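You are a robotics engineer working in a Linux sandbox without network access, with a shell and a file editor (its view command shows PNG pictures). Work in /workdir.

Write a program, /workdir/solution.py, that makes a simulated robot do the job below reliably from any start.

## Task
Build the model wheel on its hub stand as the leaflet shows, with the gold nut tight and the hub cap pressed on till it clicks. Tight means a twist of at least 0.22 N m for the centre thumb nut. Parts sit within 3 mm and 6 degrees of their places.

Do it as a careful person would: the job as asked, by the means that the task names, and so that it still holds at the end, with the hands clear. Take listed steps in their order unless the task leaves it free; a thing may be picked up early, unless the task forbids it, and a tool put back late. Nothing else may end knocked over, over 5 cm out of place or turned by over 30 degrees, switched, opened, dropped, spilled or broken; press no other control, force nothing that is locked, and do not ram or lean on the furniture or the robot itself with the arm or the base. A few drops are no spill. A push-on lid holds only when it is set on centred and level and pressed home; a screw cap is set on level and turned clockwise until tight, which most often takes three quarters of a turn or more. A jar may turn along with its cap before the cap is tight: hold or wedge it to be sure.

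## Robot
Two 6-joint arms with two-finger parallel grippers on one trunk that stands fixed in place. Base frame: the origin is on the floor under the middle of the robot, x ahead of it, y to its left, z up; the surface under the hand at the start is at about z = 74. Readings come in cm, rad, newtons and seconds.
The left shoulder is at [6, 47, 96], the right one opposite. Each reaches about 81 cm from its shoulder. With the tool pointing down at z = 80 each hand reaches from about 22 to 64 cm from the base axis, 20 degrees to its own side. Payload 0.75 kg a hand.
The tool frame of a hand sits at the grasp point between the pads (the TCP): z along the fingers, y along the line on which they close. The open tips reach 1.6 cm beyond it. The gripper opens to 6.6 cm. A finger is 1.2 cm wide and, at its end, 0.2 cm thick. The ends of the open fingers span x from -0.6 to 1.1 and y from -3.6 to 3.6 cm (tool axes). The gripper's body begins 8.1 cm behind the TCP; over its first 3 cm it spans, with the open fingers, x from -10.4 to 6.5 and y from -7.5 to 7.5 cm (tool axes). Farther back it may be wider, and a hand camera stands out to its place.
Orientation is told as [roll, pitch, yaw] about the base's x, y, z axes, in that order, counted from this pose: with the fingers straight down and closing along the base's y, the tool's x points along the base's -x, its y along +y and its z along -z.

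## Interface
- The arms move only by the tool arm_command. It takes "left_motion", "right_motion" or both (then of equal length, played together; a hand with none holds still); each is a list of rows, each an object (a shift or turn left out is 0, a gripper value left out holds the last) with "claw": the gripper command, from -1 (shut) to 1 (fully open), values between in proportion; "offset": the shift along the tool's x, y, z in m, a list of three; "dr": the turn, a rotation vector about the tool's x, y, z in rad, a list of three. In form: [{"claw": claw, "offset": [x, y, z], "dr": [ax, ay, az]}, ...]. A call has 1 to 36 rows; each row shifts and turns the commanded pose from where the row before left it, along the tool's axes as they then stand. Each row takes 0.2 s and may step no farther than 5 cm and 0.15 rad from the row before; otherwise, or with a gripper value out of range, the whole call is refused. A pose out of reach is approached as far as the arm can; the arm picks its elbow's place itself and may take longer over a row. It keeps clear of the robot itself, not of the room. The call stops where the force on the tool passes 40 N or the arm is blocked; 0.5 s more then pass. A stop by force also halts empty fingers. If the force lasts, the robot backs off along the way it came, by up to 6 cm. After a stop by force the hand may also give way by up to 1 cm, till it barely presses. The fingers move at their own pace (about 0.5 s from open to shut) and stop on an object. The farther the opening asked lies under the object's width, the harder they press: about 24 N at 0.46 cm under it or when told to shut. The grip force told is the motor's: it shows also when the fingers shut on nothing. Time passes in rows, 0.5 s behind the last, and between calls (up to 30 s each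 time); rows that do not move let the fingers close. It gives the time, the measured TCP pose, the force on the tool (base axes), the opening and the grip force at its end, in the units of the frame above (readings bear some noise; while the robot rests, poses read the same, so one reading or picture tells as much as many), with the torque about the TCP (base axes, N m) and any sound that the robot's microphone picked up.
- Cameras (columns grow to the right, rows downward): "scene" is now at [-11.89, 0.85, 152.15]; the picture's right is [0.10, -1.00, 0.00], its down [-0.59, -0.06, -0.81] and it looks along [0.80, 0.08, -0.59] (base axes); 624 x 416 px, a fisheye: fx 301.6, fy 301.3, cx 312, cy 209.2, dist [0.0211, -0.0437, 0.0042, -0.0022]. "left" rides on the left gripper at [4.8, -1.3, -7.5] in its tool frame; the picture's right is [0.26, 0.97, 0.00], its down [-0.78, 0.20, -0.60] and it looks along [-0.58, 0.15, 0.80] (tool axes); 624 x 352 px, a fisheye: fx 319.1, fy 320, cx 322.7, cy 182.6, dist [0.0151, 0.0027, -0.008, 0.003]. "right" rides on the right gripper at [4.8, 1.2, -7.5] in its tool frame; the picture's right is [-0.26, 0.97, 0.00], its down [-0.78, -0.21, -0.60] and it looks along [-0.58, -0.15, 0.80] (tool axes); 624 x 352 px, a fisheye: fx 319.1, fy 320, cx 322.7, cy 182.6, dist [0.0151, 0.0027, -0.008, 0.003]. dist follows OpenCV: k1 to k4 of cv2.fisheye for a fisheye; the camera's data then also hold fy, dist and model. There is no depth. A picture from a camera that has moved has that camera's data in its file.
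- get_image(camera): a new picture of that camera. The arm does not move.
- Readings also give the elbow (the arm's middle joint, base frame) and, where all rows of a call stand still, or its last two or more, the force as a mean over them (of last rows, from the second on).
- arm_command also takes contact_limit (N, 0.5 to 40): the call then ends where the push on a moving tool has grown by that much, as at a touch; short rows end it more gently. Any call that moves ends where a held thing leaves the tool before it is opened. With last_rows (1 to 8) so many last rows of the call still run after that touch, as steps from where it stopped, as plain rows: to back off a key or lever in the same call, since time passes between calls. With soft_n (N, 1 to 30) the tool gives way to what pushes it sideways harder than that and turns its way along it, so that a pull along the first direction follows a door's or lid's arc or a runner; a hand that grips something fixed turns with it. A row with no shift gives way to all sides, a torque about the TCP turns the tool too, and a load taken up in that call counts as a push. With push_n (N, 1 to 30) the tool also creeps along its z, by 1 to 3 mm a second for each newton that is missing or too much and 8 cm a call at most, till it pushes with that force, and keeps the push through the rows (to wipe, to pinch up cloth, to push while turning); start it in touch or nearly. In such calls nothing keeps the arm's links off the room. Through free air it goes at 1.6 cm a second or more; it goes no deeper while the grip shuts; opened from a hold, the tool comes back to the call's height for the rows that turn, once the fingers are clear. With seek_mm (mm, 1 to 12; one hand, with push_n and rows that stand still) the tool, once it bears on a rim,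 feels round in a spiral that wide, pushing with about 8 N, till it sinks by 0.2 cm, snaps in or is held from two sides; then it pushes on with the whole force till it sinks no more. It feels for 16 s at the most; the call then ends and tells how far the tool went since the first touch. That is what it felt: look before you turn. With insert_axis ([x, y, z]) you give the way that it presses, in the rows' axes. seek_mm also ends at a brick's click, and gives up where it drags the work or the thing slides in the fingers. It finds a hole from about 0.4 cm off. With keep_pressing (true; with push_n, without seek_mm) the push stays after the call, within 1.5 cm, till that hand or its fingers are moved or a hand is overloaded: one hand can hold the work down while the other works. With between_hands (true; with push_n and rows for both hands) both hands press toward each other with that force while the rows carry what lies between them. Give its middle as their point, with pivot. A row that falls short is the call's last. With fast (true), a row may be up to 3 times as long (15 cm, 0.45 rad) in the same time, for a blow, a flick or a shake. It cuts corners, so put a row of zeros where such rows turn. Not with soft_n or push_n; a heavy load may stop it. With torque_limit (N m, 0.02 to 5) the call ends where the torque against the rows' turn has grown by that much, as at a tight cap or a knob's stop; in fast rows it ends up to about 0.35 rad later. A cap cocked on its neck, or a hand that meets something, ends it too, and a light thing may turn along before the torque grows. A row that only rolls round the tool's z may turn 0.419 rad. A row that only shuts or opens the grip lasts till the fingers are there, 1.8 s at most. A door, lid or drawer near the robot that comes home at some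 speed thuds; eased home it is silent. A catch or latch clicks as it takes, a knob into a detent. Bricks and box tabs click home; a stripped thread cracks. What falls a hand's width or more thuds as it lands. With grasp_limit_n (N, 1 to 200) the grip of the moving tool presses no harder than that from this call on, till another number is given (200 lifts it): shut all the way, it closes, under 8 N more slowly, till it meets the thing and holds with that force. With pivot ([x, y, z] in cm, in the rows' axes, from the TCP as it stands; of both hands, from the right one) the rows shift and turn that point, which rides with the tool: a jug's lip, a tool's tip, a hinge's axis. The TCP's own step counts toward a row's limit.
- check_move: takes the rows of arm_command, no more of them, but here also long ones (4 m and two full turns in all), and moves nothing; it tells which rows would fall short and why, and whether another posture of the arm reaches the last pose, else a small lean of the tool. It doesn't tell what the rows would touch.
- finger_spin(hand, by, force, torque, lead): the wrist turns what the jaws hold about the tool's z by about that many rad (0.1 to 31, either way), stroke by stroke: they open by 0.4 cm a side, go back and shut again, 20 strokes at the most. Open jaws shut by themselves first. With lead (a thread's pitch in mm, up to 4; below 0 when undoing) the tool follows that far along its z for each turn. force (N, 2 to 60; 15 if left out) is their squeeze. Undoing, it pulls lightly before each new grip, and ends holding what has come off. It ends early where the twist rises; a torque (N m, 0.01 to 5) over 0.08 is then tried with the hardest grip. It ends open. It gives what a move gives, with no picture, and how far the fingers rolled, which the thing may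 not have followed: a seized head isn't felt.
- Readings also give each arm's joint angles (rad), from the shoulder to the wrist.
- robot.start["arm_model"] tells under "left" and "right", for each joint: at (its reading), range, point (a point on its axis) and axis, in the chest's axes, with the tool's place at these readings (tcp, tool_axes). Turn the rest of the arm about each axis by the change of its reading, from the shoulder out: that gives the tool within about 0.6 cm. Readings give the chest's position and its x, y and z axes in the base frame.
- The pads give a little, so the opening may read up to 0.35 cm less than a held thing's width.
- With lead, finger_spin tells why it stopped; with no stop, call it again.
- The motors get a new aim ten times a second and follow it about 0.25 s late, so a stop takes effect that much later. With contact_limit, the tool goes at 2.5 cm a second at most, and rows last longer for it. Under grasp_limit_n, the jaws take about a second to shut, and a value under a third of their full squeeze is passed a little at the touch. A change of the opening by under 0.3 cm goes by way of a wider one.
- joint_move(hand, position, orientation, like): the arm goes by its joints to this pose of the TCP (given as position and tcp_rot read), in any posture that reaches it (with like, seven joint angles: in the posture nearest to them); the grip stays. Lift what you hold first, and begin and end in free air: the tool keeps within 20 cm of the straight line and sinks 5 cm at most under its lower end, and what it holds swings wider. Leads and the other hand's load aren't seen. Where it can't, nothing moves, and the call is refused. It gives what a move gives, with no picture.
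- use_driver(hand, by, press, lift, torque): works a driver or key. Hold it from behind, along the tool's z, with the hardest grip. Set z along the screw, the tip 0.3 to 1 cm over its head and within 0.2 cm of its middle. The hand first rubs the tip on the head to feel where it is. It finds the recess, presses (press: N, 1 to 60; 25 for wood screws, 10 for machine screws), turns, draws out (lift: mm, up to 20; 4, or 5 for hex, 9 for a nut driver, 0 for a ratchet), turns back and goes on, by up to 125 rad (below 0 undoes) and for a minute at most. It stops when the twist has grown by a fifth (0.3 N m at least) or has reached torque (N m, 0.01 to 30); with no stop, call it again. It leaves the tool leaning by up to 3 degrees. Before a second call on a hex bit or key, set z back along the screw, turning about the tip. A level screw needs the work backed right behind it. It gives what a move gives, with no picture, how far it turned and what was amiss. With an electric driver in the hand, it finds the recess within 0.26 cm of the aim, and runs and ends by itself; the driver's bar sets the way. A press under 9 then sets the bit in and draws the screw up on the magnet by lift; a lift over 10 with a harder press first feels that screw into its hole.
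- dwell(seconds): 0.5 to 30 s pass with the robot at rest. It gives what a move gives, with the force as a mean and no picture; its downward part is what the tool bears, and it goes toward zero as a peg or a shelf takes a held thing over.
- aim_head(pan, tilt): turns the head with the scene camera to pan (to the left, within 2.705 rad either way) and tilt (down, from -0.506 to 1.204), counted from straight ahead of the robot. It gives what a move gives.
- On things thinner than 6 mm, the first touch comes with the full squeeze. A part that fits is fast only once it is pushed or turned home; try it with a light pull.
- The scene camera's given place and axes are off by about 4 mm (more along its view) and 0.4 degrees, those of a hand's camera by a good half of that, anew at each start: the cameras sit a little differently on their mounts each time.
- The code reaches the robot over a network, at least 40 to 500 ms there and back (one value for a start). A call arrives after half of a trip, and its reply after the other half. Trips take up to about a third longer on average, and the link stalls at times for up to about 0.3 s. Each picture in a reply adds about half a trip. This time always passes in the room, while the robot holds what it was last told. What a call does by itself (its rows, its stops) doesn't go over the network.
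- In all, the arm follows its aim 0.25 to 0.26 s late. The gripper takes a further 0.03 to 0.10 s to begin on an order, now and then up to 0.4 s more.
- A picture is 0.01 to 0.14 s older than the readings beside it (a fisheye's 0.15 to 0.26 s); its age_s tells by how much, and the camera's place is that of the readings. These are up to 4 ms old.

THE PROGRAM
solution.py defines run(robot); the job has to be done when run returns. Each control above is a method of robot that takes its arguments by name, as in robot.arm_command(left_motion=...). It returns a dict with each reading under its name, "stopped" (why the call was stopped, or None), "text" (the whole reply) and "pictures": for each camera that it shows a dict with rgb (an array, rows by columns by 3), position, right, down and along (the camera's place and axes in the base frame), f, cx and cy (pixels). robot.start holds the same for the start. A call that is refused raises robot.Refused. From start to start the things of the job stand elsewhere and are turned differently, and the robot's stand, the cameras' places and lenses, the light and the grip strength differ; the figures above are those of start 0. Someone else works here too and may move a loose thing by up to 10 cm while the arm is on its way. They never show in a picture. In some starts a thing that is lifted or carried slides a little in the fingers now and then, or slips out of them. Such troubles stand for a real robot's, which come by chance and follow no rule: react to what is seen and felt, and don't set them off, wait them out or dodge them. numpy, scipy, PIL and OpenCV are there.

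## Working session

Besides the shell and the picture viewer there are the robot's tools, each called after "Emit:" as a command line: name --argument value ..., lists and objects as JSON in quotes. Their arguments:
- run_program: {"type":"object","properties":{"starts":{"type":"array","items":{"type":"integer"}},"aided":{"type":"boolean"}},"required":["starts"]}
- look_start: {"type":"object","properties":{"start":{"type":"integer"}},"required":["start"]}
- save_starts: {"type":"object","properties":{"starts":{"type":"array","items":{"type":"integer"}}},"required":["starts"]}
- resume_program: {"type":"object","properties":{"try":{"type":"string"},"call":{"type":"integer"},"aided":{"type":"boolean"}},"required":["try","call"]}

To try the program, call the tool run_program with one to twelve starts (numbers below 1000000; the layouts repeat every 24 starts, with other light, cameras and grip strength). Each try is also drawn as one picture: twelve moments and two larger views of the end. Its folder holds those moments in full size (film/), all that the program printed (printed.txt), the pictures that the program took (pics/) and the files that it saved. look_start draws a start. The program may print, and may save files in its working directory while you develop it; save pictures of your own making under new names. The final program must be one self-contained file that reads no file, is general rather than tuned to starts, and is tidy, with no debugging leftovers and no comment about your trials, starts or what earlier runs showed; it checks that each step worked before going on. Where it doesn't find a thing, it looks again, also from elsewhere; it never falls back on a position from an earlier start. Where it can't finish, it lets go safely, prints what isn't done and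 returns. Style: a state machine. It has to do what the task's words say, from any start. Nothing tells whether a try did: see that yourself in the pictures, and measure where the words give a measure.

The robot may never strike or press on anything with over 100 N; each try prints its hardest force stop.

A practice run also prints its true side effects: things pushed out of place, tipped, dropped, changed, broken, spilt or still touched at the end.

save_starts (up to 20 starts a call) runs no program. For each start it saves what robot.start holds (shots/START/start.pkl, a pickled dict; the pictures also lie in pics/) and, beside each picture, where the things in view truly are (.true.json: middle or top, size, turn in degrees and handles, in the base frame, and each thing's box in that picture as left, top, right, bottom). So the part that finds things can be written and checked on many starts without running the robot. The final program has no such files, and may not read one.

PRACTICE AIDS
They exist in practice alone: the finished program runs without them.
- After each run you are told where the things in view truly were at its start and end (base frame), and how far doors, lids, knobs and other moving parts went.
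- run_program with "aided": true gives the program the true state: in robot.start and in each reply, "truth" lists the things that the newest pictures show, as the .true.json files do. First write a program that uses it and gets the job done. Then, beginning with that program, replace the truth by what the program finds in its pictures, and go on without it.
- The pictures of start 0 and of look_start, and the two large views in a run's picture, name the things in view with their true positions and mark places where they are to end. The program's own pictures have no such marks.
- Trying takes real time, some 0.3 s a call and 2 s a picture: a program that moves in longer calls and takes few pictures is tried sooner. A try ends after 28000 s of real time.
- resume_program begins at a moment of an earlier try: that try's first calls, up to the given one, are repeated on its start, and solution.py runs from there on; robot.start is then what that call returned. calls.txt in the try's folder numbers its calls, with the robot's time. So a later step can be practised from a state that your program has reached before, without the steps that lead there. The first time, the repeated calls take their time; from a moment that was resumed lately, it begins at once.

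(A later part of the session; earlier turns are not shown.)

```bash
cd /workdir; cut -c1-210 runs/009_start8/dev.txt | grep -v "goal [1-9]" | head -190
```

```text
6 10 inspect disc left est-true [-0.02  0.05 -0.01] true [52. 19. 76.] tilt 0/0 yaw -90.0/-90 seen 0.78 shown 0.90
6 10 plan disc left cost 0.29 True open 6.56 tilt 7 q [-0.55  0.99  1.11  0.    0.91 -0.02] cpu 0.8
8 13  hover est-true [-0.02  0.05 -0.02] true [52. 19. 76.] tilt 0/0 yaw -90.0/-90 seen 0.81 shown 0.71
11 18  grip err [ 0.05 -0.04  0.13] [-0.08  0.03  0.03] w 4.72 32.1
13 21  high est-true [0.06 0.08 0.05] true [41.4  0.3 85.1] tilt 0/0 yaw -120.0/-120 seen 0.61 shown 0.59
13 21    high at [ 0.18 -0.07  7.04] [0.17 0.26 0.24] F [-9.5, 11.7, -1.1] [0.07, 0.14, 0.05] w 4.72 []
15 23  low est-true [-0.04  0.14  0.07] true [42.   0.5 82.4] tilt 0/0 yaw -120.0/-120 seen 0.61 shown 0.57
17 25  entry est-true [0.02 0.06 0.05] true [41.4  0.4 81.5] tilt 0/1 yaw -120.0/-120 seen 0.66 shown 0.55
17 25    entry at [ 0.11 -0.11  3.44] [-0.2  -0.44 -0.01] F [1.5, -2.0, 2.7] [0.1, 0.1, 0.01] w 4.72 []
23 34    goal 0.75 at [-0.1  -0.11  0.6 ] [-0.34  0.11 -0.05] F [-7.3, 9.9, -0.1] [-0.15, -0.03, -0.03] w 4.72 []
24 36    goal 0.30 at [-0.02 -0.01  0.29] [ 0.06  0.   -0.01] F [1.3, -1.5, 2.1] [0.09, 0.16, 0.01] w 4.72 []
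25 37    goal -0.15 at [-0.01 -0.01  0.19] [ 0.06  0.01 -0.01] F [-7.4, 10.9, 5.7] [-0.08, 0.11, -0.05] w 4.72 []
26 39    goal -0.50 at [0.04 0.04 0.17] [ 0.26 -0.11 -0.  ] F [-1.1, 0.1, 13.8] [0.22, 0.29, 0.01] w 4.72 []
27 39    stuck est-true [0.02 0.15 0.06] true [41.5  0.4 78.2] tilt 0/0 yaw -120.0/-120 seen 0.75 shown 0.44
28 40    relaxed at [ 0.02 -0.02  0.16] [ 0.42 -0.15 -0.08] F [-3.7, 4.3, -2.3] [-0.06, -0.14, -0.02] w 4.72 []
32 45  done est-true [0.   0.18 0.14] true [41.5  0.4 78.2] tilt 0/0 yaw -120.0/-120 seen 0.79 shown 0.78 (array([ 0.01, -0.03,  0.24]), array([-0.01,  0.02, -0.12])) | stand est-true [ 0.03  0.08 -0.03] true [
35 52 inspect caliper right est-true [-0.01  0.04 -0.07] true [54.3 -7.2 76.4] tilt 0/0 yaw -131.0/-130 seen 0.72 shown 0.88
37 55 plan caliper right cost 0.05 True open 4.58 tilt 15 q [ 0.67  1.21  0.69  0.06  0.98 -0.22] cpu 0.1
39 58  hover est-true [-0.02  0.04 -0.08] true [54.3 -7.2 76.4] tilt 0/0 yaw -131.0/-130 seen 0.92 shown 0.85
42 63  grip err [-0.04  0.34 -0.1 ] [-0.02  0.04 -0.09] w 2.75 31.6
44 66  high est-true [-0.09  0.09 -0.06] true [37.5 -2.5 79.7] tilt 0/1 yaw -145.0/-144 seen 0.73 shown 0.63
44 66    high at [ 0.04 -0.03  2.17] [-0.72  0.91  0.04] F [0.7, 0.7, 3.1] [-0.1, 0.11, -0.03] w 2.75 []
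46 68  entry est-true [-0.12  0.09 -0.1 ] true [37.6 -2.4 79. ] tilt 1/1 yaw -145.0/-144 seen 0.66 shown 0.63
46 68    entry at [-0.05  0.04  1.44] [0.15 0.62 0.06] F [-4.5, -8.3, 1.7] [0.18, -0.02, 0.0] w 2.75 []
48 71    goal 0.65 at [-0.09  0.07  0.78] [-0.17  0.1   0.35] F [2.5, 1.9, 1.9] [-0.08, 0.13, -0.04] w 2.75 []
49 72    goal 0.20 at [-0.09  0.06  0.41] [-0.17  0.1   0.17] F [2.3, 1.6, 2.3] [-0.08, 0.12, -0.03] w 2.75 []
50 74    goal -0.25 at [-0.11  0.09  0.02] [-0.17  0.22  0.06] F [1.6, 1.2, 7.0] [-0.1, 0.17, -0.04] w 2.75 []
51 76    goal -0.50 at [-0.14  0.11  0.01] [-0.17  0.33  0.06] F [-0.9, -1.3, 8.4] [-0.1, 0.17, -0.04] w 2.75 []
52 76    stuck est-true [-0.1   0.12 -0.11] true [37.6 -2.4 77.6] tilt 1/0 yaw -145.0/-144 seen 0.74 shown 0.64
53 77    relaxed at [-0.08  0.1   0.06] [ 0.12  0.19 -0.32] F [0.6, 1.4, -1.0] [-0.2, 0.09, -0.01] w 2.75 []
57 82  done est-true [-0.03  0.04 -0.04] true [37.5 -2.4 77.6] tilt 0/1 yaw -145.0/-144 seen 0.79 shown 0.88 (array([-0.01,  0.04,  0.1 ]), array([-0.02,  0.77, -0.25])) | stand est-true [-0.03  0.05 -0.02] tru
59 84 inspect rim right est-true [-0.02 -0.01 -0.03] true [ 53.5 -19.5  77. ] tilt 0/0 yaw -166.0/-166 seen 0.73 shown 0.76
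59 84 plan rim right cost 0.01 True open 2.1 tilt 0 q [0.4  1.08 0.93 0.   1.14 0.1 ] cpu 0.9
61 87  hover est-true [-0.03 -0.03 -0.04] true [ 53.5 -19.5  77. ] tilt 0/0 yaw -166.0/-166 seen 0.63 shown 0.31
64 92  grip err [-0.    0.07  0.13] [0.09 0.05 0.08] w 0.52 32.3
66 95  high est-true [-1.13 -0.33  0.03] true [42.4  0.7 86.2] tilt 0/0 yaw -170.0/-161 seen 0.11 shown 0.18
66 95    high at [ 0.17 -0.2   7.53] [0.33 0.17 0.75] F [-3.8, -4.4, 0.6] [-0.13, 0.16, 0.01] w 0.52 []
68 97  low est-true [-0.67 -0.16 -1.03] true [42.3  0.8 83.4] tilt 11/1 yaw -166.0/-163 seen 0.13 shown 0.18
70 99  entry est-true [-0.53  0.02 -1.48] true [42.3  0.8 83.4] tilt 15/2 yaw -163.0/-162 seen 0.14 shown 0.18
70 99    entry at [-0.33  0.32  3.23] [-1.02  1.21  0.23] F [-2.4, -3.8, 13.9] [0.95, 0.45, 0.04] w 0.59 []
72 102    stuck est-true [-0.43  0.06 -1.48] true [42.2  0.7 83.3] tilt 15/1 yaw -163.0/-162 seen 0.14 shown 0.18
74 108    seek stopped in row 3 (right hand): it sank and bears again, or is held from two sides; the commanded pose is now the measured one time_s: 108.2
74 108    sought at [ 0.39 -0.42 -0.72] [ 6.17 -1.35  1.22] F [-0.5, -1.7, 2.1] [0.31, -0.14, 0.03] w 0.53 []
75 109    relaxed at [ 0.38 -0.42 -0.7 ] [ 6.17 -1.35  1.22] F [0.0, -1.4, 1.2] [0.27, -0.11, 0.06] w 0.53 []
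79 114  done est-true [-0.46 -0.15 -0.82] true [41.5  0.5 78.8] tilt 0/6 yaw -165.0/-161 seen 0.17 shown 0.68 (array([ 0.38, -0.43, -0.71]), array([ 6.17, -1.34,  1.25])) | stand est-true [-0.01  0.03 -0.02] tr
82 121 inspect tyre left est-true [0.04 0.06 0.01] true [39.  31.  76.9] tilt 0/0 yaw -90.0/-90 seen 0.66 shown 0.92
82 121 plan tyre left cost 0.01 True open 3.8499999999999996 tilt 0 q [-0.23  0.58  1.85  0.    0.71  0.03] cpu 1.7
84 125  hover est-true [0.06 0.04 0.02] true [39.  31.  76.9] tilt 0/0 yaw -90.0/-90 seen 0.56 shown 0.36
87 129  grip err [-0.32 -0.01  0.17] [ 0.06 -0.07 -0.03] w 2.06 31.8
89 133  high est-true [-0.07 -0.08  0.03] true [41.2  1.  82.9] tilt 1/1 yaw -92.0/-90 seen 0.73 shown 0.16
89 133    high at [-0.42 -0.4   4.01] [ 0.15  0.87 -0.06] F [-6.0, 6.7, -0.4] [0.34, 0.06, 0.0] w 2.06 []
91 135  entry est-true [-0.18 -0.09  0.02] true [41.8  0.7 82.6] tilt 1/0 yaw -92.0/-90 seen 0.71 shown 0.16
91 135    entry at [-0.09  0.1   3.7 ] [0.29 0.06 0.15] F [-7.9, 8.7, -1.4] [0.25, -0.12, -0.01] w 2.06 []
98 146    relaxed at [ 0.18 -0.06  1.35] [ 0.13 -0.19 -0.12] F [3.9, -3.7, -2.5] [0.32, -0.03, -0.04] w 2.06 []
102 150  done est-true [ 0.1  -0.08 -0.01] true [41.5  0.5 79.1] tilt 0/1 yaw -93.0/-90 seen 0.62 shown 0.70 (array([0.04, 0.05, 0.17]), array([-0.67,  0.94,  0.  ])) | stand est-true [ 0.03 -0.01 -0.02] true [
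105 158 inspect spacer right est-true [-0.03 -0.03 -0.02] true [ 37.8 -14.2  75.6] tilt 0/0 yaw -137.0/-137 seen 0.66 shown 0.97
105 158 plan spacer right cost 0.29 True open 5.44 tilt 8 q [ 0.8   0.79  1.55 -0.02  0.67  0.07] cpu 1.0
107 161  hover est-true [-0.02 -0.03 -0.02] true [ 37.8 -14.2  75.6] tilt 0/0 yaw -137.0/-137 seen 0.58 shown 0.96
110 165  grip err [-0.04  0.07  0.33] [-0.07 -0.08  0.05] w 3.44 31.8
112 168  high est-true [ 0.12  0.01 -0.15] true [41.4  0.7 85.2] tilt 0/1 yaw -120.0/-120 seen 0.62 shown 0.76
112 168    high at [-0.23 -0.01  4.3 ] [0.06 0.6  0.26] F [-7.1, -8.9, -0.1] [-0.18, 0.05, 0.0] w 3.44 []
114 170  entry est-true [ 0.08 -0.   -0.14] true [41.3  0.4 84.2] tilt 1/0 yaw -120.0/-120 seen 0.68 shown 0.76
114 170    entry at [ 0.08 -0.15  3.3 ] [-0.28  0.    0.17] F [2.8, 5.1, 1.8] [-0.22, 0.03, 0.05] w 3.44 []
118 175    stuck est-true [ 0.08  0.02 -0.1 ] true [41.5  0.6 83.9] tilt 0/1 yaw -120.0/-120 seen 0.65 shown 0.76
120 183    seek stopped in row 3 (right hand): it sank and bears again, or is held from two sides; the commanded pose is now the measured one time_s: 182.8
120 183    sought at [-0.22  0.2   2.47] [-0.18  1.83 -0.06] F [-5.8, -7.8, -1.2] [0.19, -0.05, 0.0] w 3.43 []
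123 186    stuck est-true [ 0.03  0.03 -0.23] true [41.6  0.6 83.3] tilt 22/1 yaw -122.0/-120 seen 0.19 shown 0.71
124 188    relaxed at [-0.19  0.15  2.3 ] [ 0.28  1.01 -0.24] F [-0.1, -0.2, 4.2] [0.12, -0.09, -0.01] w 3.43 []
128 193  done est-true [0.19 0.08 2.26] true [41.5  0.6 80.8] tilt 0/1 yaw -121.0/-120 seen 0.21 shown 0.92 (array([-0.19,  0.15,  2.3 ]), array([ 0.28,  1.01, -0.23])) | stand est-true [ 0.03  0.   -0.02] true
130 195 inspect nut right est-true [-0.03 -0.04  0.  ] true [ 31.  -16.1  75.8] tilt 0/0 yaw 81.0/81 seen 0.82 shown 1.00
130 195 plan nut right cost 0.41 True open 5.28 tilt 8 q [ 0.92  0.66  1.8  -0.13  0.58  0.66] cpu 1.1
132 199  hover est-true [-0.04 -0.04  0.  ] true [ 31.  -16.1  75.8] tilt 0/0 yaw 81.0/81 seen 0.68 shown 0.93
135 204  grip err [-0.06 -0.08  0.03] [-0.09 -0.01 -0.06] w 3.38 32.7
137 207  high est-true [ 0.04 -0.05 -0.17] true [41.3  0.5 85.3] tilt 0/0 yaw 105.0/105 seen 0.25 shown 0.73
137 207    high at [ 0.07 -0.21  3.3 ] [-0.14 -0.2   0.3 ] F [-7.7, -9.5, 0.0] [-0.21, 0.04, -0.01] w 3.38 []
139 209  entry est-true [ 0.02  0.02 -0.16] true [41.5  0.6 84.9] tilt 0/1 yaw 105.0/105 seen 0.45 shown 0.71
139 209    entry at [-0.09 -0.03  2.91] [0.46 0.19 0.19] F [-7.9, -11.3, -1.2] [0.14, -0.03, 0.0] w 3.38 []
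144 217    goal 0.65 at [0.02 0.06 1.03] [ 0.02  0.1  -0.05] F [0.4, -0.1, 7.9] [-0.2, 0.27, -0.04] w 3.38 []
145 219    goal 0.20 at [-0.01  0.08  1.02] [-0.13  0.02 -0.05] F [0.5, -0.3, 15.2] [-0.25, 0.24, -0.03] w 3.38 []
146 219    stuck est-true [ 0.09  0.01 -0.13] true [41.5  0.5 83. ] tilt 0/0 yaw 104.0/105 seen 0.46 shown 0.68
147 222    turned 1.2 at [-0.03  0.03  0.99] [ -0.12   0.37 -68.53] F [0.6, 2.4, 5.1] [-0.14, 0.21, 0.05] w 3.38 []
148 222    stroke 0 est-true [ 0.07 -0.02 -0.17] true [41.5  0.5 83. ] tilt 0/0 yaw 36.0/36 seen 0.49 shown 0.63
153 233    regrip 3.31
154 236    turned 2.4 at [-0.01  0.02  0.98] [   0.48   -0.35 -137.5 ] F [0.3, 0.0, -1.3] [0.43, 0.11, 0.04] w 3.31 []
155 239    turned 3.6 at [-0.03  0.05  0.93] [ -0.66   0.4  153.61] F [-7.3, -11.8, 1.8] [0.34, -0.06, 0.05] w 3.31 []
156 241    turned 4.0 at [-0.02  0.08  0.89] [ -0.41   0.1  130.78] F [-9.9, -14.2, 1.5] [0.38, -0.07, 0.08] w 3.3 []
157 241    stroke 1 est-true [ 0.13  0.12 -0.16] true [41.5  0.5 82.9] tilt 0/0 yaw -126.0/-124 seen 0.10 shown 0.45
162 251    regrip 3.37
163 254    turned 5.2 at [0.18 0.29 0.89] [-0.55  0.44 62.23] F [10.9, 12.7, 0.1] [-0.11, 0.3, 0.04] w 3.37 []
164 257    turned 6.4 at [0.41 0.02 0.83] [ 0.22  0.55 -6.29] F [-3.2, -5.1, 7.1] [-0.18, 0.28, 0.01] w 3.37 []
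165 259    turned 6.8 at [ 0.4  -0.08  0.8 ] [  0.18   0.68 -29.34] F [-10.5, -16.9, 2.6] [0.28, 0.02, 0.1] w 3.37 []
166 259    stroke 2 est-true [ 0.13 -0.18 -0.19] true [41.4  0.4 82.8] tilt 0/1 yaw 75.0/76 seen 0.04 shown 0.27
171 269    regrip 3.35
172 272    turned 8.0 at [ 0.17 -0.19  0.77] [  0.24   0.26 -98.  ] F [6.8, 9.9, 0.2] [0.09, 0.32, 0.04] w 3.35 []
173 275    turned 9.2 at [-0.12 -0.13  0.72] [   0.75   -0.09 -166.88] F [-8.2, -13.3, 2.2] [0.4, -0.07, 0.07] w 3.34 []
174 277    turned 9.6 at [-0.13 -0.03  0.7 ] [ -0.89   0.61 168.29] F [-7.2, -12.6, 3.2] [0.04, 0.03, 0.06] w 3.34 []
175 277    stroke 3 est-true [ 0.05  0.2  -0.19] true [41.4  0.4 82.7] tilt 0/1 yaw -89.0/-87 seen 0.07 shown 0.38
180 288    regrip 3.32
181 292    turned 10.8 at [-0.1   0.09  0.68] [-0.39  0.78 99.73] F [10.6, 14.0, -1.1] [-0.01, 0.38, 0.01] w 3.31 []
182 296    turned 12.0 at [0.   0.19 0.62] [-0.11  0.42 31.16] F [-5.3, -9.3, 2.1] [0.22, -0.07, 0.05] w 3.31 []
183 298    turned 12.5 at [0.08 0.18 0.59] [0.29 0.54 4.76] F [-9.9, -14.8, 1.9] [0.51, -0.13, 0.09] w 3.31 []
184 298    stroke 4 est-true [ 0.17 -0.05 -0.16] true [41.5  0.5 82.6] tilt 0/0 yaw 110.0/110 seen 0.20 shown 0.25
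189 308    regrip 3.38
190 312    turned 13.7 at [0.23 0.05 0.6 ] [  0.39   0.15 -63.89] F [5.5, 5.8, -3.1] [0.25, 0.28, 0.0] w 3.38 []
191 315    turned 14.9 at [ 0.19 -0.09  0.55] [   0.96    0.29 -132.62] F [-5.6, -9.0, 2.6] [0.28, 0.16, 0.06] w 3.38 []
192 317    turned 15.4 at [ 0.12 -0.12  0.55] [   0.56    0.2  -161.04] F [-10.3, -16.4, 3.8] [0.39, -0.12, 0.11] w 3.38 []
193 317    stroke 5 est-true [-0.    0.04 -0.23] true [41.4  0.4 82.6] tilt 0/1 yaw -56.0/-56 seen 0.04 shown 0.32
198 328    regrip 3.36
199 331    turned 16.6 at [-0.11 -0.09  0.56] [ -0.98   0.27 130.05] F [8.8, 11.4, 0.7] [-0.14, 0.41, 0.06] w 3.36 []
200 334    turned 17.8 at [-0.15  0.13  0.5 ] [-0.61  0.24 61.71] F [-6.9, -12.1, 1.9] [0.39, 0.02, 0.06] w 3.35 []
201 336    turned 18.3 at [-0.1   0.21  0.48] [-0.64  0.24 30.11] F [-7.0, -12.1, 4.2] [0.27, 0.01, 0.05] w 3.35 []
202 336    stroke 6 est-true [ 0.2   0.16 -0.22] true [41.5  0.4 82.5] tilt 0/1 yaw 137.0/135 seen 0.05 shown 0.22
207 347    regrip 3.37
208 350    turned 19.5 at [0.14 0.2  0.43] [ -0.85  -0.12 -38.92] F [11.0, 12.8, 0.6] [-0.01, 0.35, 0.05] w 3.37 []
209 353    turned 20.7 at [0.2  0.   0.36] [  -0.1     0.54 -107.6 ] F [-7.5, -13.8, 4.0] [0.4, -0.02, 0.04] w 3.37 []
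210 355    turned 21.2 at [ 0.15 -0.07  0.35] [  -0.21    0.55 -133.34] F [-9.4, -14.3, 4.7] [0.35, -0.07, 0.1] w 3.37 []
211 355    stroke 7 est-true [-0.07 -0.13 -0.22] true [41.5  0.5 82.4] tilt 0/0 yaw -27.0/-28 seen 0.07 shown 0.30
216 365    regrip 3.35
217 368    turned 22.4 at [-0.01 -0.12  0.35] [ -0.62  -0.41 157.8 ] F [11.6, 15.5, -2.4] [-0.05, 0.34, 0.01] w 3.34 []
218 371    turned 23.6 at [-0.13 -0.01  0.29] [-1.04 -0.28 89.77] F [-5.6, -9.2, 0.8] [0.27, 0.05, 0.08] w 3.32 []
219 373    turned 24.1 at [-0.14  0.09  0.24] [-0.43 -0.3  57.66] F [-8.4, -13.6, 1.4] [0.56, -0.19, 0.07] w 3.31 []
220 373    stroke 8 est-true [ 0.1   0.25 -0.22] true [41.5  0.4 82.3] tilt 0/1 yaw 168.0/163 seen 0.09 shown 0.33
225 385    regrip 3.38
226 388    turned 25.3 at [0.03 0.26 0.24] [ -1.12  -0.23 -10.44] F [10.6, 13.0, -2.0] [-0.1, 0.29, 0.1] w 3.38 []
227 391    turned 26.5 at [0.2  0.12 0.16] [ -0.78   0.43 -79.78] F [-7.9, -12.0, 1.4] [0.46, -0.11, 0.02] w 3.38 []
228 393    turned 27.1 at [ 0.24 -0.    0.17] [  -0.49    0.57 -110.53] F [-7.8, -13.3, 1.8] [0.05, -0.04, 0.07] w 3.37 []
229 393    stroke 9 est-true [-0.   -0.2  -0.22] true [41.5  0.5 82.2] tilt 0/1 yaw -1.0/-6 seen 0.08 shown 0.27
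234 403    regrip 3.34
235 406    turned 28.3 at [ 0.09 -0.15  0.14] [  -0.03    0.92 -179.22] F [9.5, 10.4, 0.3] [-0.11, 0.3, 0.04] w 3.32 []
236 409    turned 29.5 at [-0.13 -0.05  0.08] [ -0.72  -0.43 112.18] F [-6.5, -11.4, 2.6] [0.24, 0.04, 0.09] w 3.31 []
237 411    turned 30.0 at [-0.17  0.04  0.08] [-0.54 -0.59 83.78] F [-9.1, -15.0, 3.6] [0.42, -0.18, 0.08] w 3.31 []
238 411    stroke 10 est-true [ 0.03  0.28 -0.31] true [41.5  0.4 82.2] tilt 0/1 yaw -164.0/-171 seen 0.06 shown 0.38
243 422    regrip 3.36
244 425    turned 31.2 at [-0.02  0.27  0.05] [-0.98 -0.47 15.56] F [11.2, 13.1, 0.2] [-0.08, 0.24, 0.02] w 3.35 []
245 429    turned 32.4 at [ 0.25  0.17 -0.02] [ -0.74   0.2  -53.23] F [-6.9, -11.2, 2.0] [0.02, -0.03, 0.06] w 3.35 []
246 431    turned 32.9 at [ 0.28  0.04 -0.05] [ -0.6    0.49 -84.87] F [-9.6, -16.1, 1.9] [0.33, -0.18, 0.11] w 3.35 []
247 431    stroke 11 est-true [ 0.16 -0.15 -0.34] true [41.4  0.4 82.1] tilt 0/1 yaw 26.0/20 seen 0.06 shown 0.28
252 442    regrip 3.37
253 446    turned 34.1 at [ 0.16 -0.17 -0.08] [  -0.4     0.78 -153.32] F [10.1, 12.5, -3.5] [-0.04, 0.4, 0.05] w 3.37 []
254 449    turned 35.3 at [-0.09 -0.12 -0.14] [ -0.55  -0.7  137.59] F [-6.3, -11.6, -0.1] [0.39, 0.01, 0.06] w 3.37 []
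255 451    turned 35.9 at [-0.15 -0.01 -0.15] [ -0.34  -0.6  106.13] F [-10.8, -16.3, 0.1] [0.43, -0.09, 0.09] w 3.36 []
256 451    stroke 12 est-true [ 0.09  0.27 -0.3 ] true [41.4  0.4 82. ] tilt 0/1 yaw -141.0/-149 seen 0.10 shown 0.41
261 462    regrip 3.31
262 465    turned 37.1 at [-0.07  0.21 -0.17] [-1.08 -0.48 38.09] F [10.8, 14.2, 1.2] [-0.07, 0.32, 0.04] w 3.31 []
263 468    TORQUE the right arm stopped: stopped in row 10 (right hand): the torque grew by the amount asked; the commanded pose is now the measured one time_s: 468.0|left_position: [32.69, 47.41, 108.02]|left_
263 468    stop at [ 0.13  0.21 -0.2 ] [ -0.89  -0.04 -18.89] F [-0.4, -0.2, 0.0] [-0.04, 0.05, -0.23] w 3.3 []
264 468     est-true [ 0.23  0.02 -0.29] true [41.5  0.4 81.9] tilt 0/1 yaw 93.0/86 seen 0.18 shown 0.36
265 469    relaxed at [ 0.07  0.3  -0.22] [ -1.09  -0.3  -18.32] F [6.4, 8.7, 4.5] [-0.27, 0.14, -0.14] w 3.3 []
269 476  done est-true [ 0.28  0.03 -0.28] true [41.5  0.4 81.9] tilt 0/1 yaw 93.0/87 seen 0.13 shown 0.30 (array([ 0.07,  0.3 , -0.22]), array([ -1.09,  -0.29, -18.3 ])) | stand est-true [-0.01  0.11 -0.02] tr
271 479 inspect insert0 right est-true [-0.07 -0.14 -0.02] true [ 55.3 -35.   76.2] tilt 0/0 yaw -129.0/-129 seen 0.73 shown 0.97
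273 482 plan insert0 right cost 0.18 True open 2.4 tilt 0 q [ 0.24  0.97  1.15 -0.    1.02 -0.65] cpu 0.4
275 487  hover est-true [-0.08 -0.12 -0.01] true [ 55.3 -35.   76.2] tilt 0/0 yaw -129.0/-129 seen 0.63 shown 1.00
278 492  grip err [ 0.31 -0.11  0.  ] [ 0.   -0.11 -0.09] w 0.48 31.7
280 496  high est-true [ 0.01 -0.08  0.15] true [38.3 -3.7 82.4] tilt 1/1 yaw -126.0/-126 seen 0.73 shown 0.61
280 496    high at [ 0.19 -0.22  2.3 ] [0.46 0.74 0.3 ] F [-6.1, -9.2, 1.0] [-0.16, 0.06, 0.02] w 0.48 []
282 498  entry est-true [ 0.05 -0.    0.15] true [38.7 -3.7 81.9] tilt 1/0 yaw -126.0/-126 seen 0.55 shown 0.62
282 498    entry at [0.11 0.21 1.8 ] [-0.03  0.24 -0.28] F [-6.4, -8.7, 0.0] [0.1, -0.14, 0.03] w 0.48 []
284 501    goal 0.90 at [-0.22 -0.13  1.11] [-0.03  0.28 -0.02] F [1.3, 1.8, 7.2] [-0.13, 0.18, -0.04] w 0.48 []
285 503    goal 0.45 at [-0.21 -0.13  1.09] [-0.08  0.17 -0.14] F [-8.0, -9.1, 9.7] [0.07, -0.11, -0.03] w 0.48 []
286 503    stuck est-true [-0.05 -0.02  0.15] true [38.4 -3.4 81.2] tilt 1/0 yaw -126.0/-126 seen 0.58 shown 0.61
288 512    seek stopped in row 3 (right hand): it sank and bears again, or is held from two sides; the commanded pose is now the measured one time_s: 512.2
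288 512    sought at [-0.02 -0.2   0.35] [-0.06  1.38 -1.1 ] F [-1.6, -2.5, 1.6] [0.13, 0.02, -0.04] w 0.48 []
289 514    goal -0.10 at [-0.11 -0.16  0.33] [-0.07 -0.06 -0.94] F [-10.4, -11.7, 10.3] [0.08, -0.08, -0.21] w 0.48 []
290 516    goal -0.50 at [-0.14 -0.12  0.31] [ 0.04  0.05 -0.82] F [-4.2, -6.3, 17.4] [-0.14, 0.21, -0.14] w 0.49 []
291 516    stuck est-true [-0.05 -0.01  0.17] true [38.4 -3.5 80.4] tilt 1/0 yaw -127.0/-127 seen 0.58 shown 0.40
292 517    relaxed at [-0.1  -0.15  0.33] [-0.08  0.03 -1.12] F [-1.8, -2.4, 1.5] [0.19, -0.06, -0.07] w 0.49 []
296 521  done est-true [-0.05 -0.11  0.15] true [38.4 -3.5 80.4] tilt 0/2 yaw -128.0/-128 seen 0.71 shown 0.57 (array([-0.03, -0.2 ,  0.3 ]), array([-0.71,  1.82, -1.71])) | stand est-true [ 0.02 -0.03 -0.02] t
298 524 inspect insert1 right est-true [-0.07 -0.13 -0.01] true [ 40.1 -24.1  76.2] tilt 0/0 yaw -30.0/-30 seen 0.77 shown 1.00
300 526 plan insert1 right cost 0.33 True open 2.4 tilt 7 q [0.52 0.75 1.58 0.14 0.88 0.95] cpu 0.3
302 531  hover est-true [-0.07 -0.12  0.  ] true [ 40.1 -24.1  76.2] tilt 0/0 yaw -30.0/-30 seen 0.80 shown 1.00
305 535  grip err [-0.07  0.1   0.16] [ 0.02  0.05 -0.02] w 0.48 32.0
307 542  high est-true [-0.08 -0.07 -0.01] true [36.6  1.9 82.3] tilt 1/2 yaw 163.0/163 seen 0.49 shown 0.61
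307 542    high at [ 0.18 -0.23  2.03] [-1.03 -1.12  0.77] F [-5.7, -10.7, -0.6] [0.12, -0.15, 0.0] w 0.48 []
309 544  entry est-true [-0.03  0.05 -0.06] true [36.9  1.9 82.2] tilt 2/1 yaw 162.0/162 seen 0.55 shown 0.58
309 544    entry at [0.07 0.11 1.88] [-0.05 -1.33 -0.27] F [-7.0, -12.4, -0.9] [0.16, -0.02, 0.01] w 0.48 []
311 547    goal 0.90 at [ 0.02 -0.05  0.93] [0.06 0.13 0.16] F [4.1, 6.0, 4.6] [-0.27, 0.11, -0.08] w 0.5 []
312 549    goal 0.45 at [-0.05  0.01  0.83] [-0.22  0.24  0.04] F [-4.2, -6.0, 8.0] [-0.21, -0.04, -0.02] w 0.52 []
313 550    goal 0.00 at [-0.12  0.03  0.82] [-0.45  0.24 -0.03] F [-1.4, 0.4, 10.4] [-0.51, 0.14, -0.09] w 0.5 []
314 550    stuck est-true [-0.07  0.08 -0.08] true [36.8  2.  81.2] tilt 6/1 yaw 162.0/162 seen 0.55 shown 0.59
316 557    seek stopped in row 3 (right hand): it sank and bears again, or is held from two sides; the commanded pose is now the measured one time_s: 556.8
316 557    sought at [-0.44 -0.03  0.14] [-2.38 -0.1  -1.04] F [1.6, 2.8, 4.6] [-0.02, 0.01, -0.04] w 0.49 []
317 558    goal -0.31 at [-0.4  -0.05  0.12] [-1.02 -0.01 -0.73] F [-2.8, -2.6, 8.1] [0.12, 0.13, -0.14] w 0.48 []
318 560    goal -0.50 at [-0.38 -0.05  0.12] [-0.91  0.22 -0.63] F [-3.6, -5.7, 10.3] [0.23, 0.07, -0.07] w 0.49 []
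319 560    stuck est-true [-0.04  0.02 -0.09] true [36.7  2.3 80.5] tilt 4/1 yaw 161.0/162 seen 0.42 shown 0.59
320 561    relaxed at [-0.39 -0.08  0.15] [-0.98 -0.1  -0.55] F [4.2, 10.1, 3.9] [-0.23, 0.05, -0.06] w 0.49 []
324 567  done est-true [-0.02  0.1   0.01] true [36.7  2.3 80.4] tilt 0/1 yaw 161.0/161 seen 0.29 shown 0.97 (array([-0.39, -0.09,  0.15]), array([-0.97, -0.09, -0.54])) | stand est-true [ 0.04 -0.06 -0.02] tru
326 571 inspect insert2 right est-true [-0.08 -0.1  -0.02] true [ 32.6 -32.3  76.2] tilt 0/0 yaw -157.0/-157 seen 0.85 shown 1.00
328 573 plan insert2 right cost 0.50 True open 2.4 tilt 0 q [ 0.51  0.49  2.08 -0.01  0.58  0.12] cpu 0.2
330 576  hover est-true [-0.08 -0.11 -0.02] true [ 32.6 -32.3  76.2] tilt 0/0 yaw -157.0/-157 seen 0.59 shown 1.00
333 581  grip err [-0.25  0.03  0.07] [ 0.04  0.06 -0.  ] w 0.48 32.3
```

```bash
cd /workdir; cut -c1-190 runs/009_start8/dev.txt | grep -v "goal [1-9]" | tail -n +191 | grep -E "done|plan|seek|sought|entry est|moved|NO|hover|cap|Trace|Error" ; for s in 18 23; do echo == $s; cut -c1-190 runs/009_start$s/dev.txt | grep -v "goal [1-9]" | grep -vE "^  |high|relaxed|entry at" | head -40; done
```

```text
337 587  entry est-true [ 0.1  -0.18 -0.02] true [44.4 -3.5 82.1] tilt 1/0 yaw -55.0/-54 seen 0.47 shown 0.64
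348 600  done est-true [ 0.07 -0.09  0.03] true [44.4 -3.7 80.4] tilt 0/0 yaw -55.0/-54 seen 0.24 shown 0.72 (array([ 0.14, -0.02,  0.19]), array([-0.  ,  0.06, -0.01])) | stand est-true [ 0
352 607 plan insert3 right cost 0.58 True open 2.4 tilt 23 q [ 0.37  0.56  2.11 -0.69  0.64  2.3 ] cpu 0.2
354 612  hover est-true [-0.09 -0.11 -0.06] true [ 35.7 -43.4  75. ] tilt 0/0 yaw -77.0/-76 seen 0.66 shown 0.98
361 623  entry est-true [ 0.07 -0.08 -0.03] true [46.3  2.  82.1] tilt 2/0 yaw 17.0/18 seen 0.65 shown 0.66
372 638  done est-true [ 0.   -0.08  0.17] true [46.4  2.  80.4] tilt 0/3 yaw 16.0/17 seen 0.63 shown 0.97 (array([0.04, 0.06, 0.33]), array([ 2.41, -2.22, -0.45])) | stand est-true [ 0.06 -
376 644 plan insert4 right cost 0.83 True open 2.4 tilt 22 q [ 0.13  0.58  1.99  0.78  0.45 -1.64] cpu 0.1
378 647  hover est-true [-0.09 -0.13 -0.  ] true [ 42.3 -36.   76.2] tilt 0/0 yaw 62.0/62 seen 0.81 shown 0.97
385 658  entry est-true [-0.02 -0.16  0.1 ] true [41.6  5.5 81.9] tilt 1/0 yaw 90.0/90 seen 0.56 shown 0.61
396 673  done est-true [-0.03 -0.27  0.36] true [41.7  5.7 80.4] tilt 0/4 yaw 89.0/89 seen 0.58 shown 0.90 (array([-0.01,  0.12,  0.5 ]), array([-0.05, -3.57, -0.65])) | stand est-true [ 0.0
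399 681 inspect cap left est-true [ 0.12 -0.04  0.02] true [51.3 26.8 76. ] tilt 0/0 yaw -149.0/-149 seen 0.85 shown 0.74
399 681 NO PLAN cap
== 18
6 11 inspect disc left est-true [ 0.03  0.1  -0.01] true [56.8 28.3 76. ] tilt 0/0 yaw 144.0/144 seen 0.80 shown 0.90
6 11 plan disc left cost 0.29 True open 6.56 tilt 7 q [-0.35  1.    1.09 -0.    0.92  0.02] cpu 0.8
8 13  hover est-true [ 4.94  3.29 -0.01] true [51.9 25.1 76. ] tilt 0/0 yaw 144.0/144 seen 0.02 shown 0.71
9 13 moved disc
9 13 NO PLAN disc
11 17 inspect caliper left est-true [ 0.    0.04 -0.05] true [60.5  3.2 75.2] tilt 0/0 yaw 50.0/50 seen 0.72 shown 0.88
13 21 plan caliper left cost 4.67 False open 4.2700000000000005 tilt 38 q [-0.67  1.31  0.64 -0.03  0.54  0.04] cpu 0.1
15 27  hover est-true [ 0.07  0.08 -0.06] true [60.5  3.2 75.2] tilt 0/0 yaw 50.0/50 seen 0.63 shown 0.91
18 32  grip err [ 0.   -0.37 -0.07] [-0.01 -0.19  0.01] w 2.39 33.1
20 36  over spot est-true [-0.06 -0.   -0.13] true [ 30.7 -15.5  77.7] tilt 1/1 yaw 0.0/0 seen 0.69 shown 0.72
25 42  set down est-true [-0.08  0.03 -0.15] true [ 30.8 -15.4  76.4] tilt 0/1 yaw 0.0/-0 seen 0.83 shown 0.93
25 42 plan caliper right cost 0.15 True open 4.58 tilt 1 q [ 0.92  0.71  1.68 -0.03  0.77 -2.19] cpu 0.1
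28 53  hover est-true [-0.03  0.03 -0.18] true [ 30.8 -15.4  76.4] tilt 0/2 yaw 0.0/0 seen 0.67 shown 0.87
31 58  grip err [ 0.17  0.24 -0.38] [ 0.02 -0.17 -0.01] w 2.74 33.5
35 64  entry est-true [-0.01  0.11 -0.12] true [37.8 -2.3 79.3] tilt 1/1 yaw -144.0/-145 seen 0.75 shown 0.63
37 68    goal 0.65 at [0.03 0.03 0.67] [-0.03  0.31 -0.17] F [1.3, 3.6, 3.0] [-0.17, 0.06, 0.0] w 2.74 []
38 70    goal 0.20 at [-0.04  0.07  0.16] [-0.18  0.22  0.21] F [-2.4, -3.3, 2.2] [-0.18, 0.03, 0.0] w 2.74 []
39 71    goal -0.25 at [-0.08  0.09  0.09] [-0.18  0.21  0.1 ] F [-7.6, -10.5, 8.5] [0.05, -0.06, -0.02] w 2.74 []
40 73    goal -0.50 at [-0.08  0.08  0.1 ] [-0.13  0.32 -0.03] F [-7.5, -9.3, 12.6] [0.03, -0.12, -0.03] w 2.74 []
41 73    stuck est-true [ 0.01  0.17 -0.2 ] true [37.6 -2.4 77.6] tilt 1/1 yaw -143.0/-144 seen 0.72 shown 0.64
46 78  done est-true [ 0.09  0.12 -0.25] true [37.6 -2.4 77.6] tilt 0/2 yaw -143.0/-144 seen 0.79 shown 0.86 (array([-0.02,  0.13, -0.08]), array([ 0.53, -2.13, -0.01])) | stand est-true [ 0
48 81 inspect rim right est-true [ 0.1   0.03 -0.03] true [ 51.3 -20.   77. ] tilt 0/0 yaw 103.0/103 seen 0.78 shown 0.76
48 81 plan rim right cost 0.01 True open 2.1 tilt 8 q [ 0.42  0.91  1.26 -0.03  0.84  0.21] cpu 0.9
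50 84  hover est-true [ 0.1   0.03 -0.03] true [ 51.3 -20.   77. ] tilt 0/0 yaw 103.0/103 seen 0.65 shown 0.31
53 89  grip err [ 0.16  0.23 -0.25] [ 0.03 -0.    0.02] w 0.72 32.6
53 89 Traceback (most recent call last):
wheel.Trouble: width

== 23
6 11 inspect disc left est-true [ 0.01  0.06 -0.  ] true [52. 19. 76.] tilt 0/0 yaw -90.0/-90 seen 0.78 shown 0.90
6 11 plan disc left cost 0.29 True open 6.56 tilt 7 q [-0.55  0.99  1.11  0.    0.91 -0.02] cpu 0.8
8 15  hover est-true [ 0.02  0.06 -0.  ] true [52. 19. 76.] tilt 0/0 yaw -90.0/-90 seen 0.83 shown 0.69
11 20  grip err [-0.39  0.12  0.16] [ 0.23 -0.01  0.15] w 4.72 32.1
15 26  low est-true [-0.03  0.09  0.08] true [41.9  0.7 82.1] tilt 0/0 yaw -120.0/-119 seen 0.47 shown 0.56
17 28  entry est-true [0.02 0.1  0.1 ] true [41.5  0.4 81.3] tilt 1/0 yaw -120.0/-120 seen 0.53 shown 0.53
23 38    goal 0.75 at [0.02 0.   0.98] [ 0.05  0.09 -0.11] F [0.4, 2.0, 2.0] [0.17, 0.17, -0.03] w 4.72 []
24 40    goal 0.30 at [-0.02  0.    0.51] [ 0.05  0.09 -0.09] F [-1.1, 0.3, 2.2] [0.2, 0.15, -0.01] w 4.72 []
25 42    goal -0.15 at [-0.01 -0.03  0.21] [-0.    0.12 -0.03] F [-1.5, 1.8, 5.4] [0.24, 0.27, -0.02] w 4.72 []
26 44    goal -0.50 at [ 0.01 -0.02  0.2 ] [ 0.05 -0.03 -0.04] F [-5.1, 8.8, 9.1] [0.2, 0.3, -0.09] w 4.72 []
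27 44    stuck est-true [-0.07  0.04  0.08] true [41.6  0.5 78.2] tilt 0/0 yaw -120.0/-120 seen 0.53 shown 0.44
32 50  done est-true [-0.08  0.04  0.15] true [41.6  0.5 78.2] tilt 0/0 yaw -120.0/-120 seen 0.81 shown 0.77 (array([-0.  , -0.03,  0.24]), array([-0.24,  0.03,  0.06])) | stand est-true [ 0
34 53 inspect caliper left est-true [ 0.17  0.13 -0.06] true [31.  15.8 76.4] tilt 0/0 yaw -34.0/-33 seen 0.67 shown 1.00
36 56 plan caliper left cost 2.02 False open 4.58 tilt 0 q [-0.88  0.71  1.66  0.    0.77 -0.3 ] cpu 0.2
38 59  hover est-true [ 0.1   0.11 -0.05] true [31.  15.8 76.4] tilt 0/0 yaw -34.0/-34 seen 0.75 shown 0.85
41 64  grip err [-0.14  0.24  0.06] [ 0.1  -0.05 -0.06] w 2.75 31.7
43 67  over spot est-true [-0.02 -0.01 -0.17] true [30.6  0.5 77.7] tilt 0/3 yaw -90.0/-90 seen 0.58 shown 0.61
48 74  set down est-true [-0.04  0.07  0.01] true [30.9  0.5 76.4] tilt 0/1 yaw -90.0/-90 seen 0.87 shown 0.86
48 74 plan caliper right cost 0.01 True open 4.58 tilt 1 q [ 1.09  1.07  0.95 -0.01  1.14 -0.47] cpu 0.1
51 83  hover est-true [-0.05  0.02 -0.04] true [30.9  0.5 76.4] tilt 0/1 yaw -90.0/-90 seen 0.84 shown 0.87
54 88  grip err [-0.   -0.24 -0.06] [-0.06 -0.03 -0.11] w 2.75 31.9
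58 94  entry est-true [-0.05  0.07  0.01] true [37.5 -2.5 78.7] tilt 1/0 yaw -143.0/-144 seen 0.80 shown 0.64
60 97    goal 0.65 at [-0.04  0.05  0.86] [0.15 0.12 0.12] F [-0.1, 0.1, 2.4] [-0.18, 0.06, 0.01] w 2.75 []
61 99    goal 0.20 at [-0.06  0.06  0.47] [0.16 0.12 0.12] F [-0.6, -0.9, 1.7] [-0.2, 0.04, -0.01] w 2.75 []
62 101    goal -0.25 at [-0.06  0.07  0.14] [0.1  0.12 0.11] F [1.4, 0.9, 8.5] [-0.35, 0.11, -0.01] w 2.75 []
63 102    goal -0.50 at [-0.07  0.08  0.13] [0.1  0.12 0.11] F [-4.0, -6.0, 10.9] [-0.37, 0.11, -0.03] w 2.75 []
64 102    stuck est-true [-0.08  0.09 -0.06] true [37.6 -2.4 77.6] tilt 1/0 yaw -143.0/-144 seen 0.84 shown 0.64
69 109  done est-true [-0.05  0.01  0.01] true [37.5 -2.3 77.6] tilt 0/1 yaw -143.0/-144 seen 0.82 shown 0.85 (array([-0.04, -0.  ,  0.15]), array([1.21, 0.66, 0.13])) | stand est-true [ 0.0
71 112 inspect rim right est-true [ 0.01 -0.03 -0.06] true [ 54.9 -19.3  77. ] tilt 0/0 yaw 168.0/168 seen 0.83 shown 0.75
71 112 plan rim right cost 0.01 True open 2.1 tilt 7 q [ 0.63  1.03  1.02  0.02  0.96 -0.11] cpu 0.8
73 115  hover est-true [-0.01 -0.02 -0.06] true [ 54.9 -19.3  77. ] tilt 0/0 yaw 168.0/168 seen 0.71 shown 0.52
76 120  grip err [-0.09 -0.02 -0.14] [-0.01  0.13 -0.01] w 0.71 32.1
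76 120 Traceback (most recent call last):
wheel.Trouble: width
```

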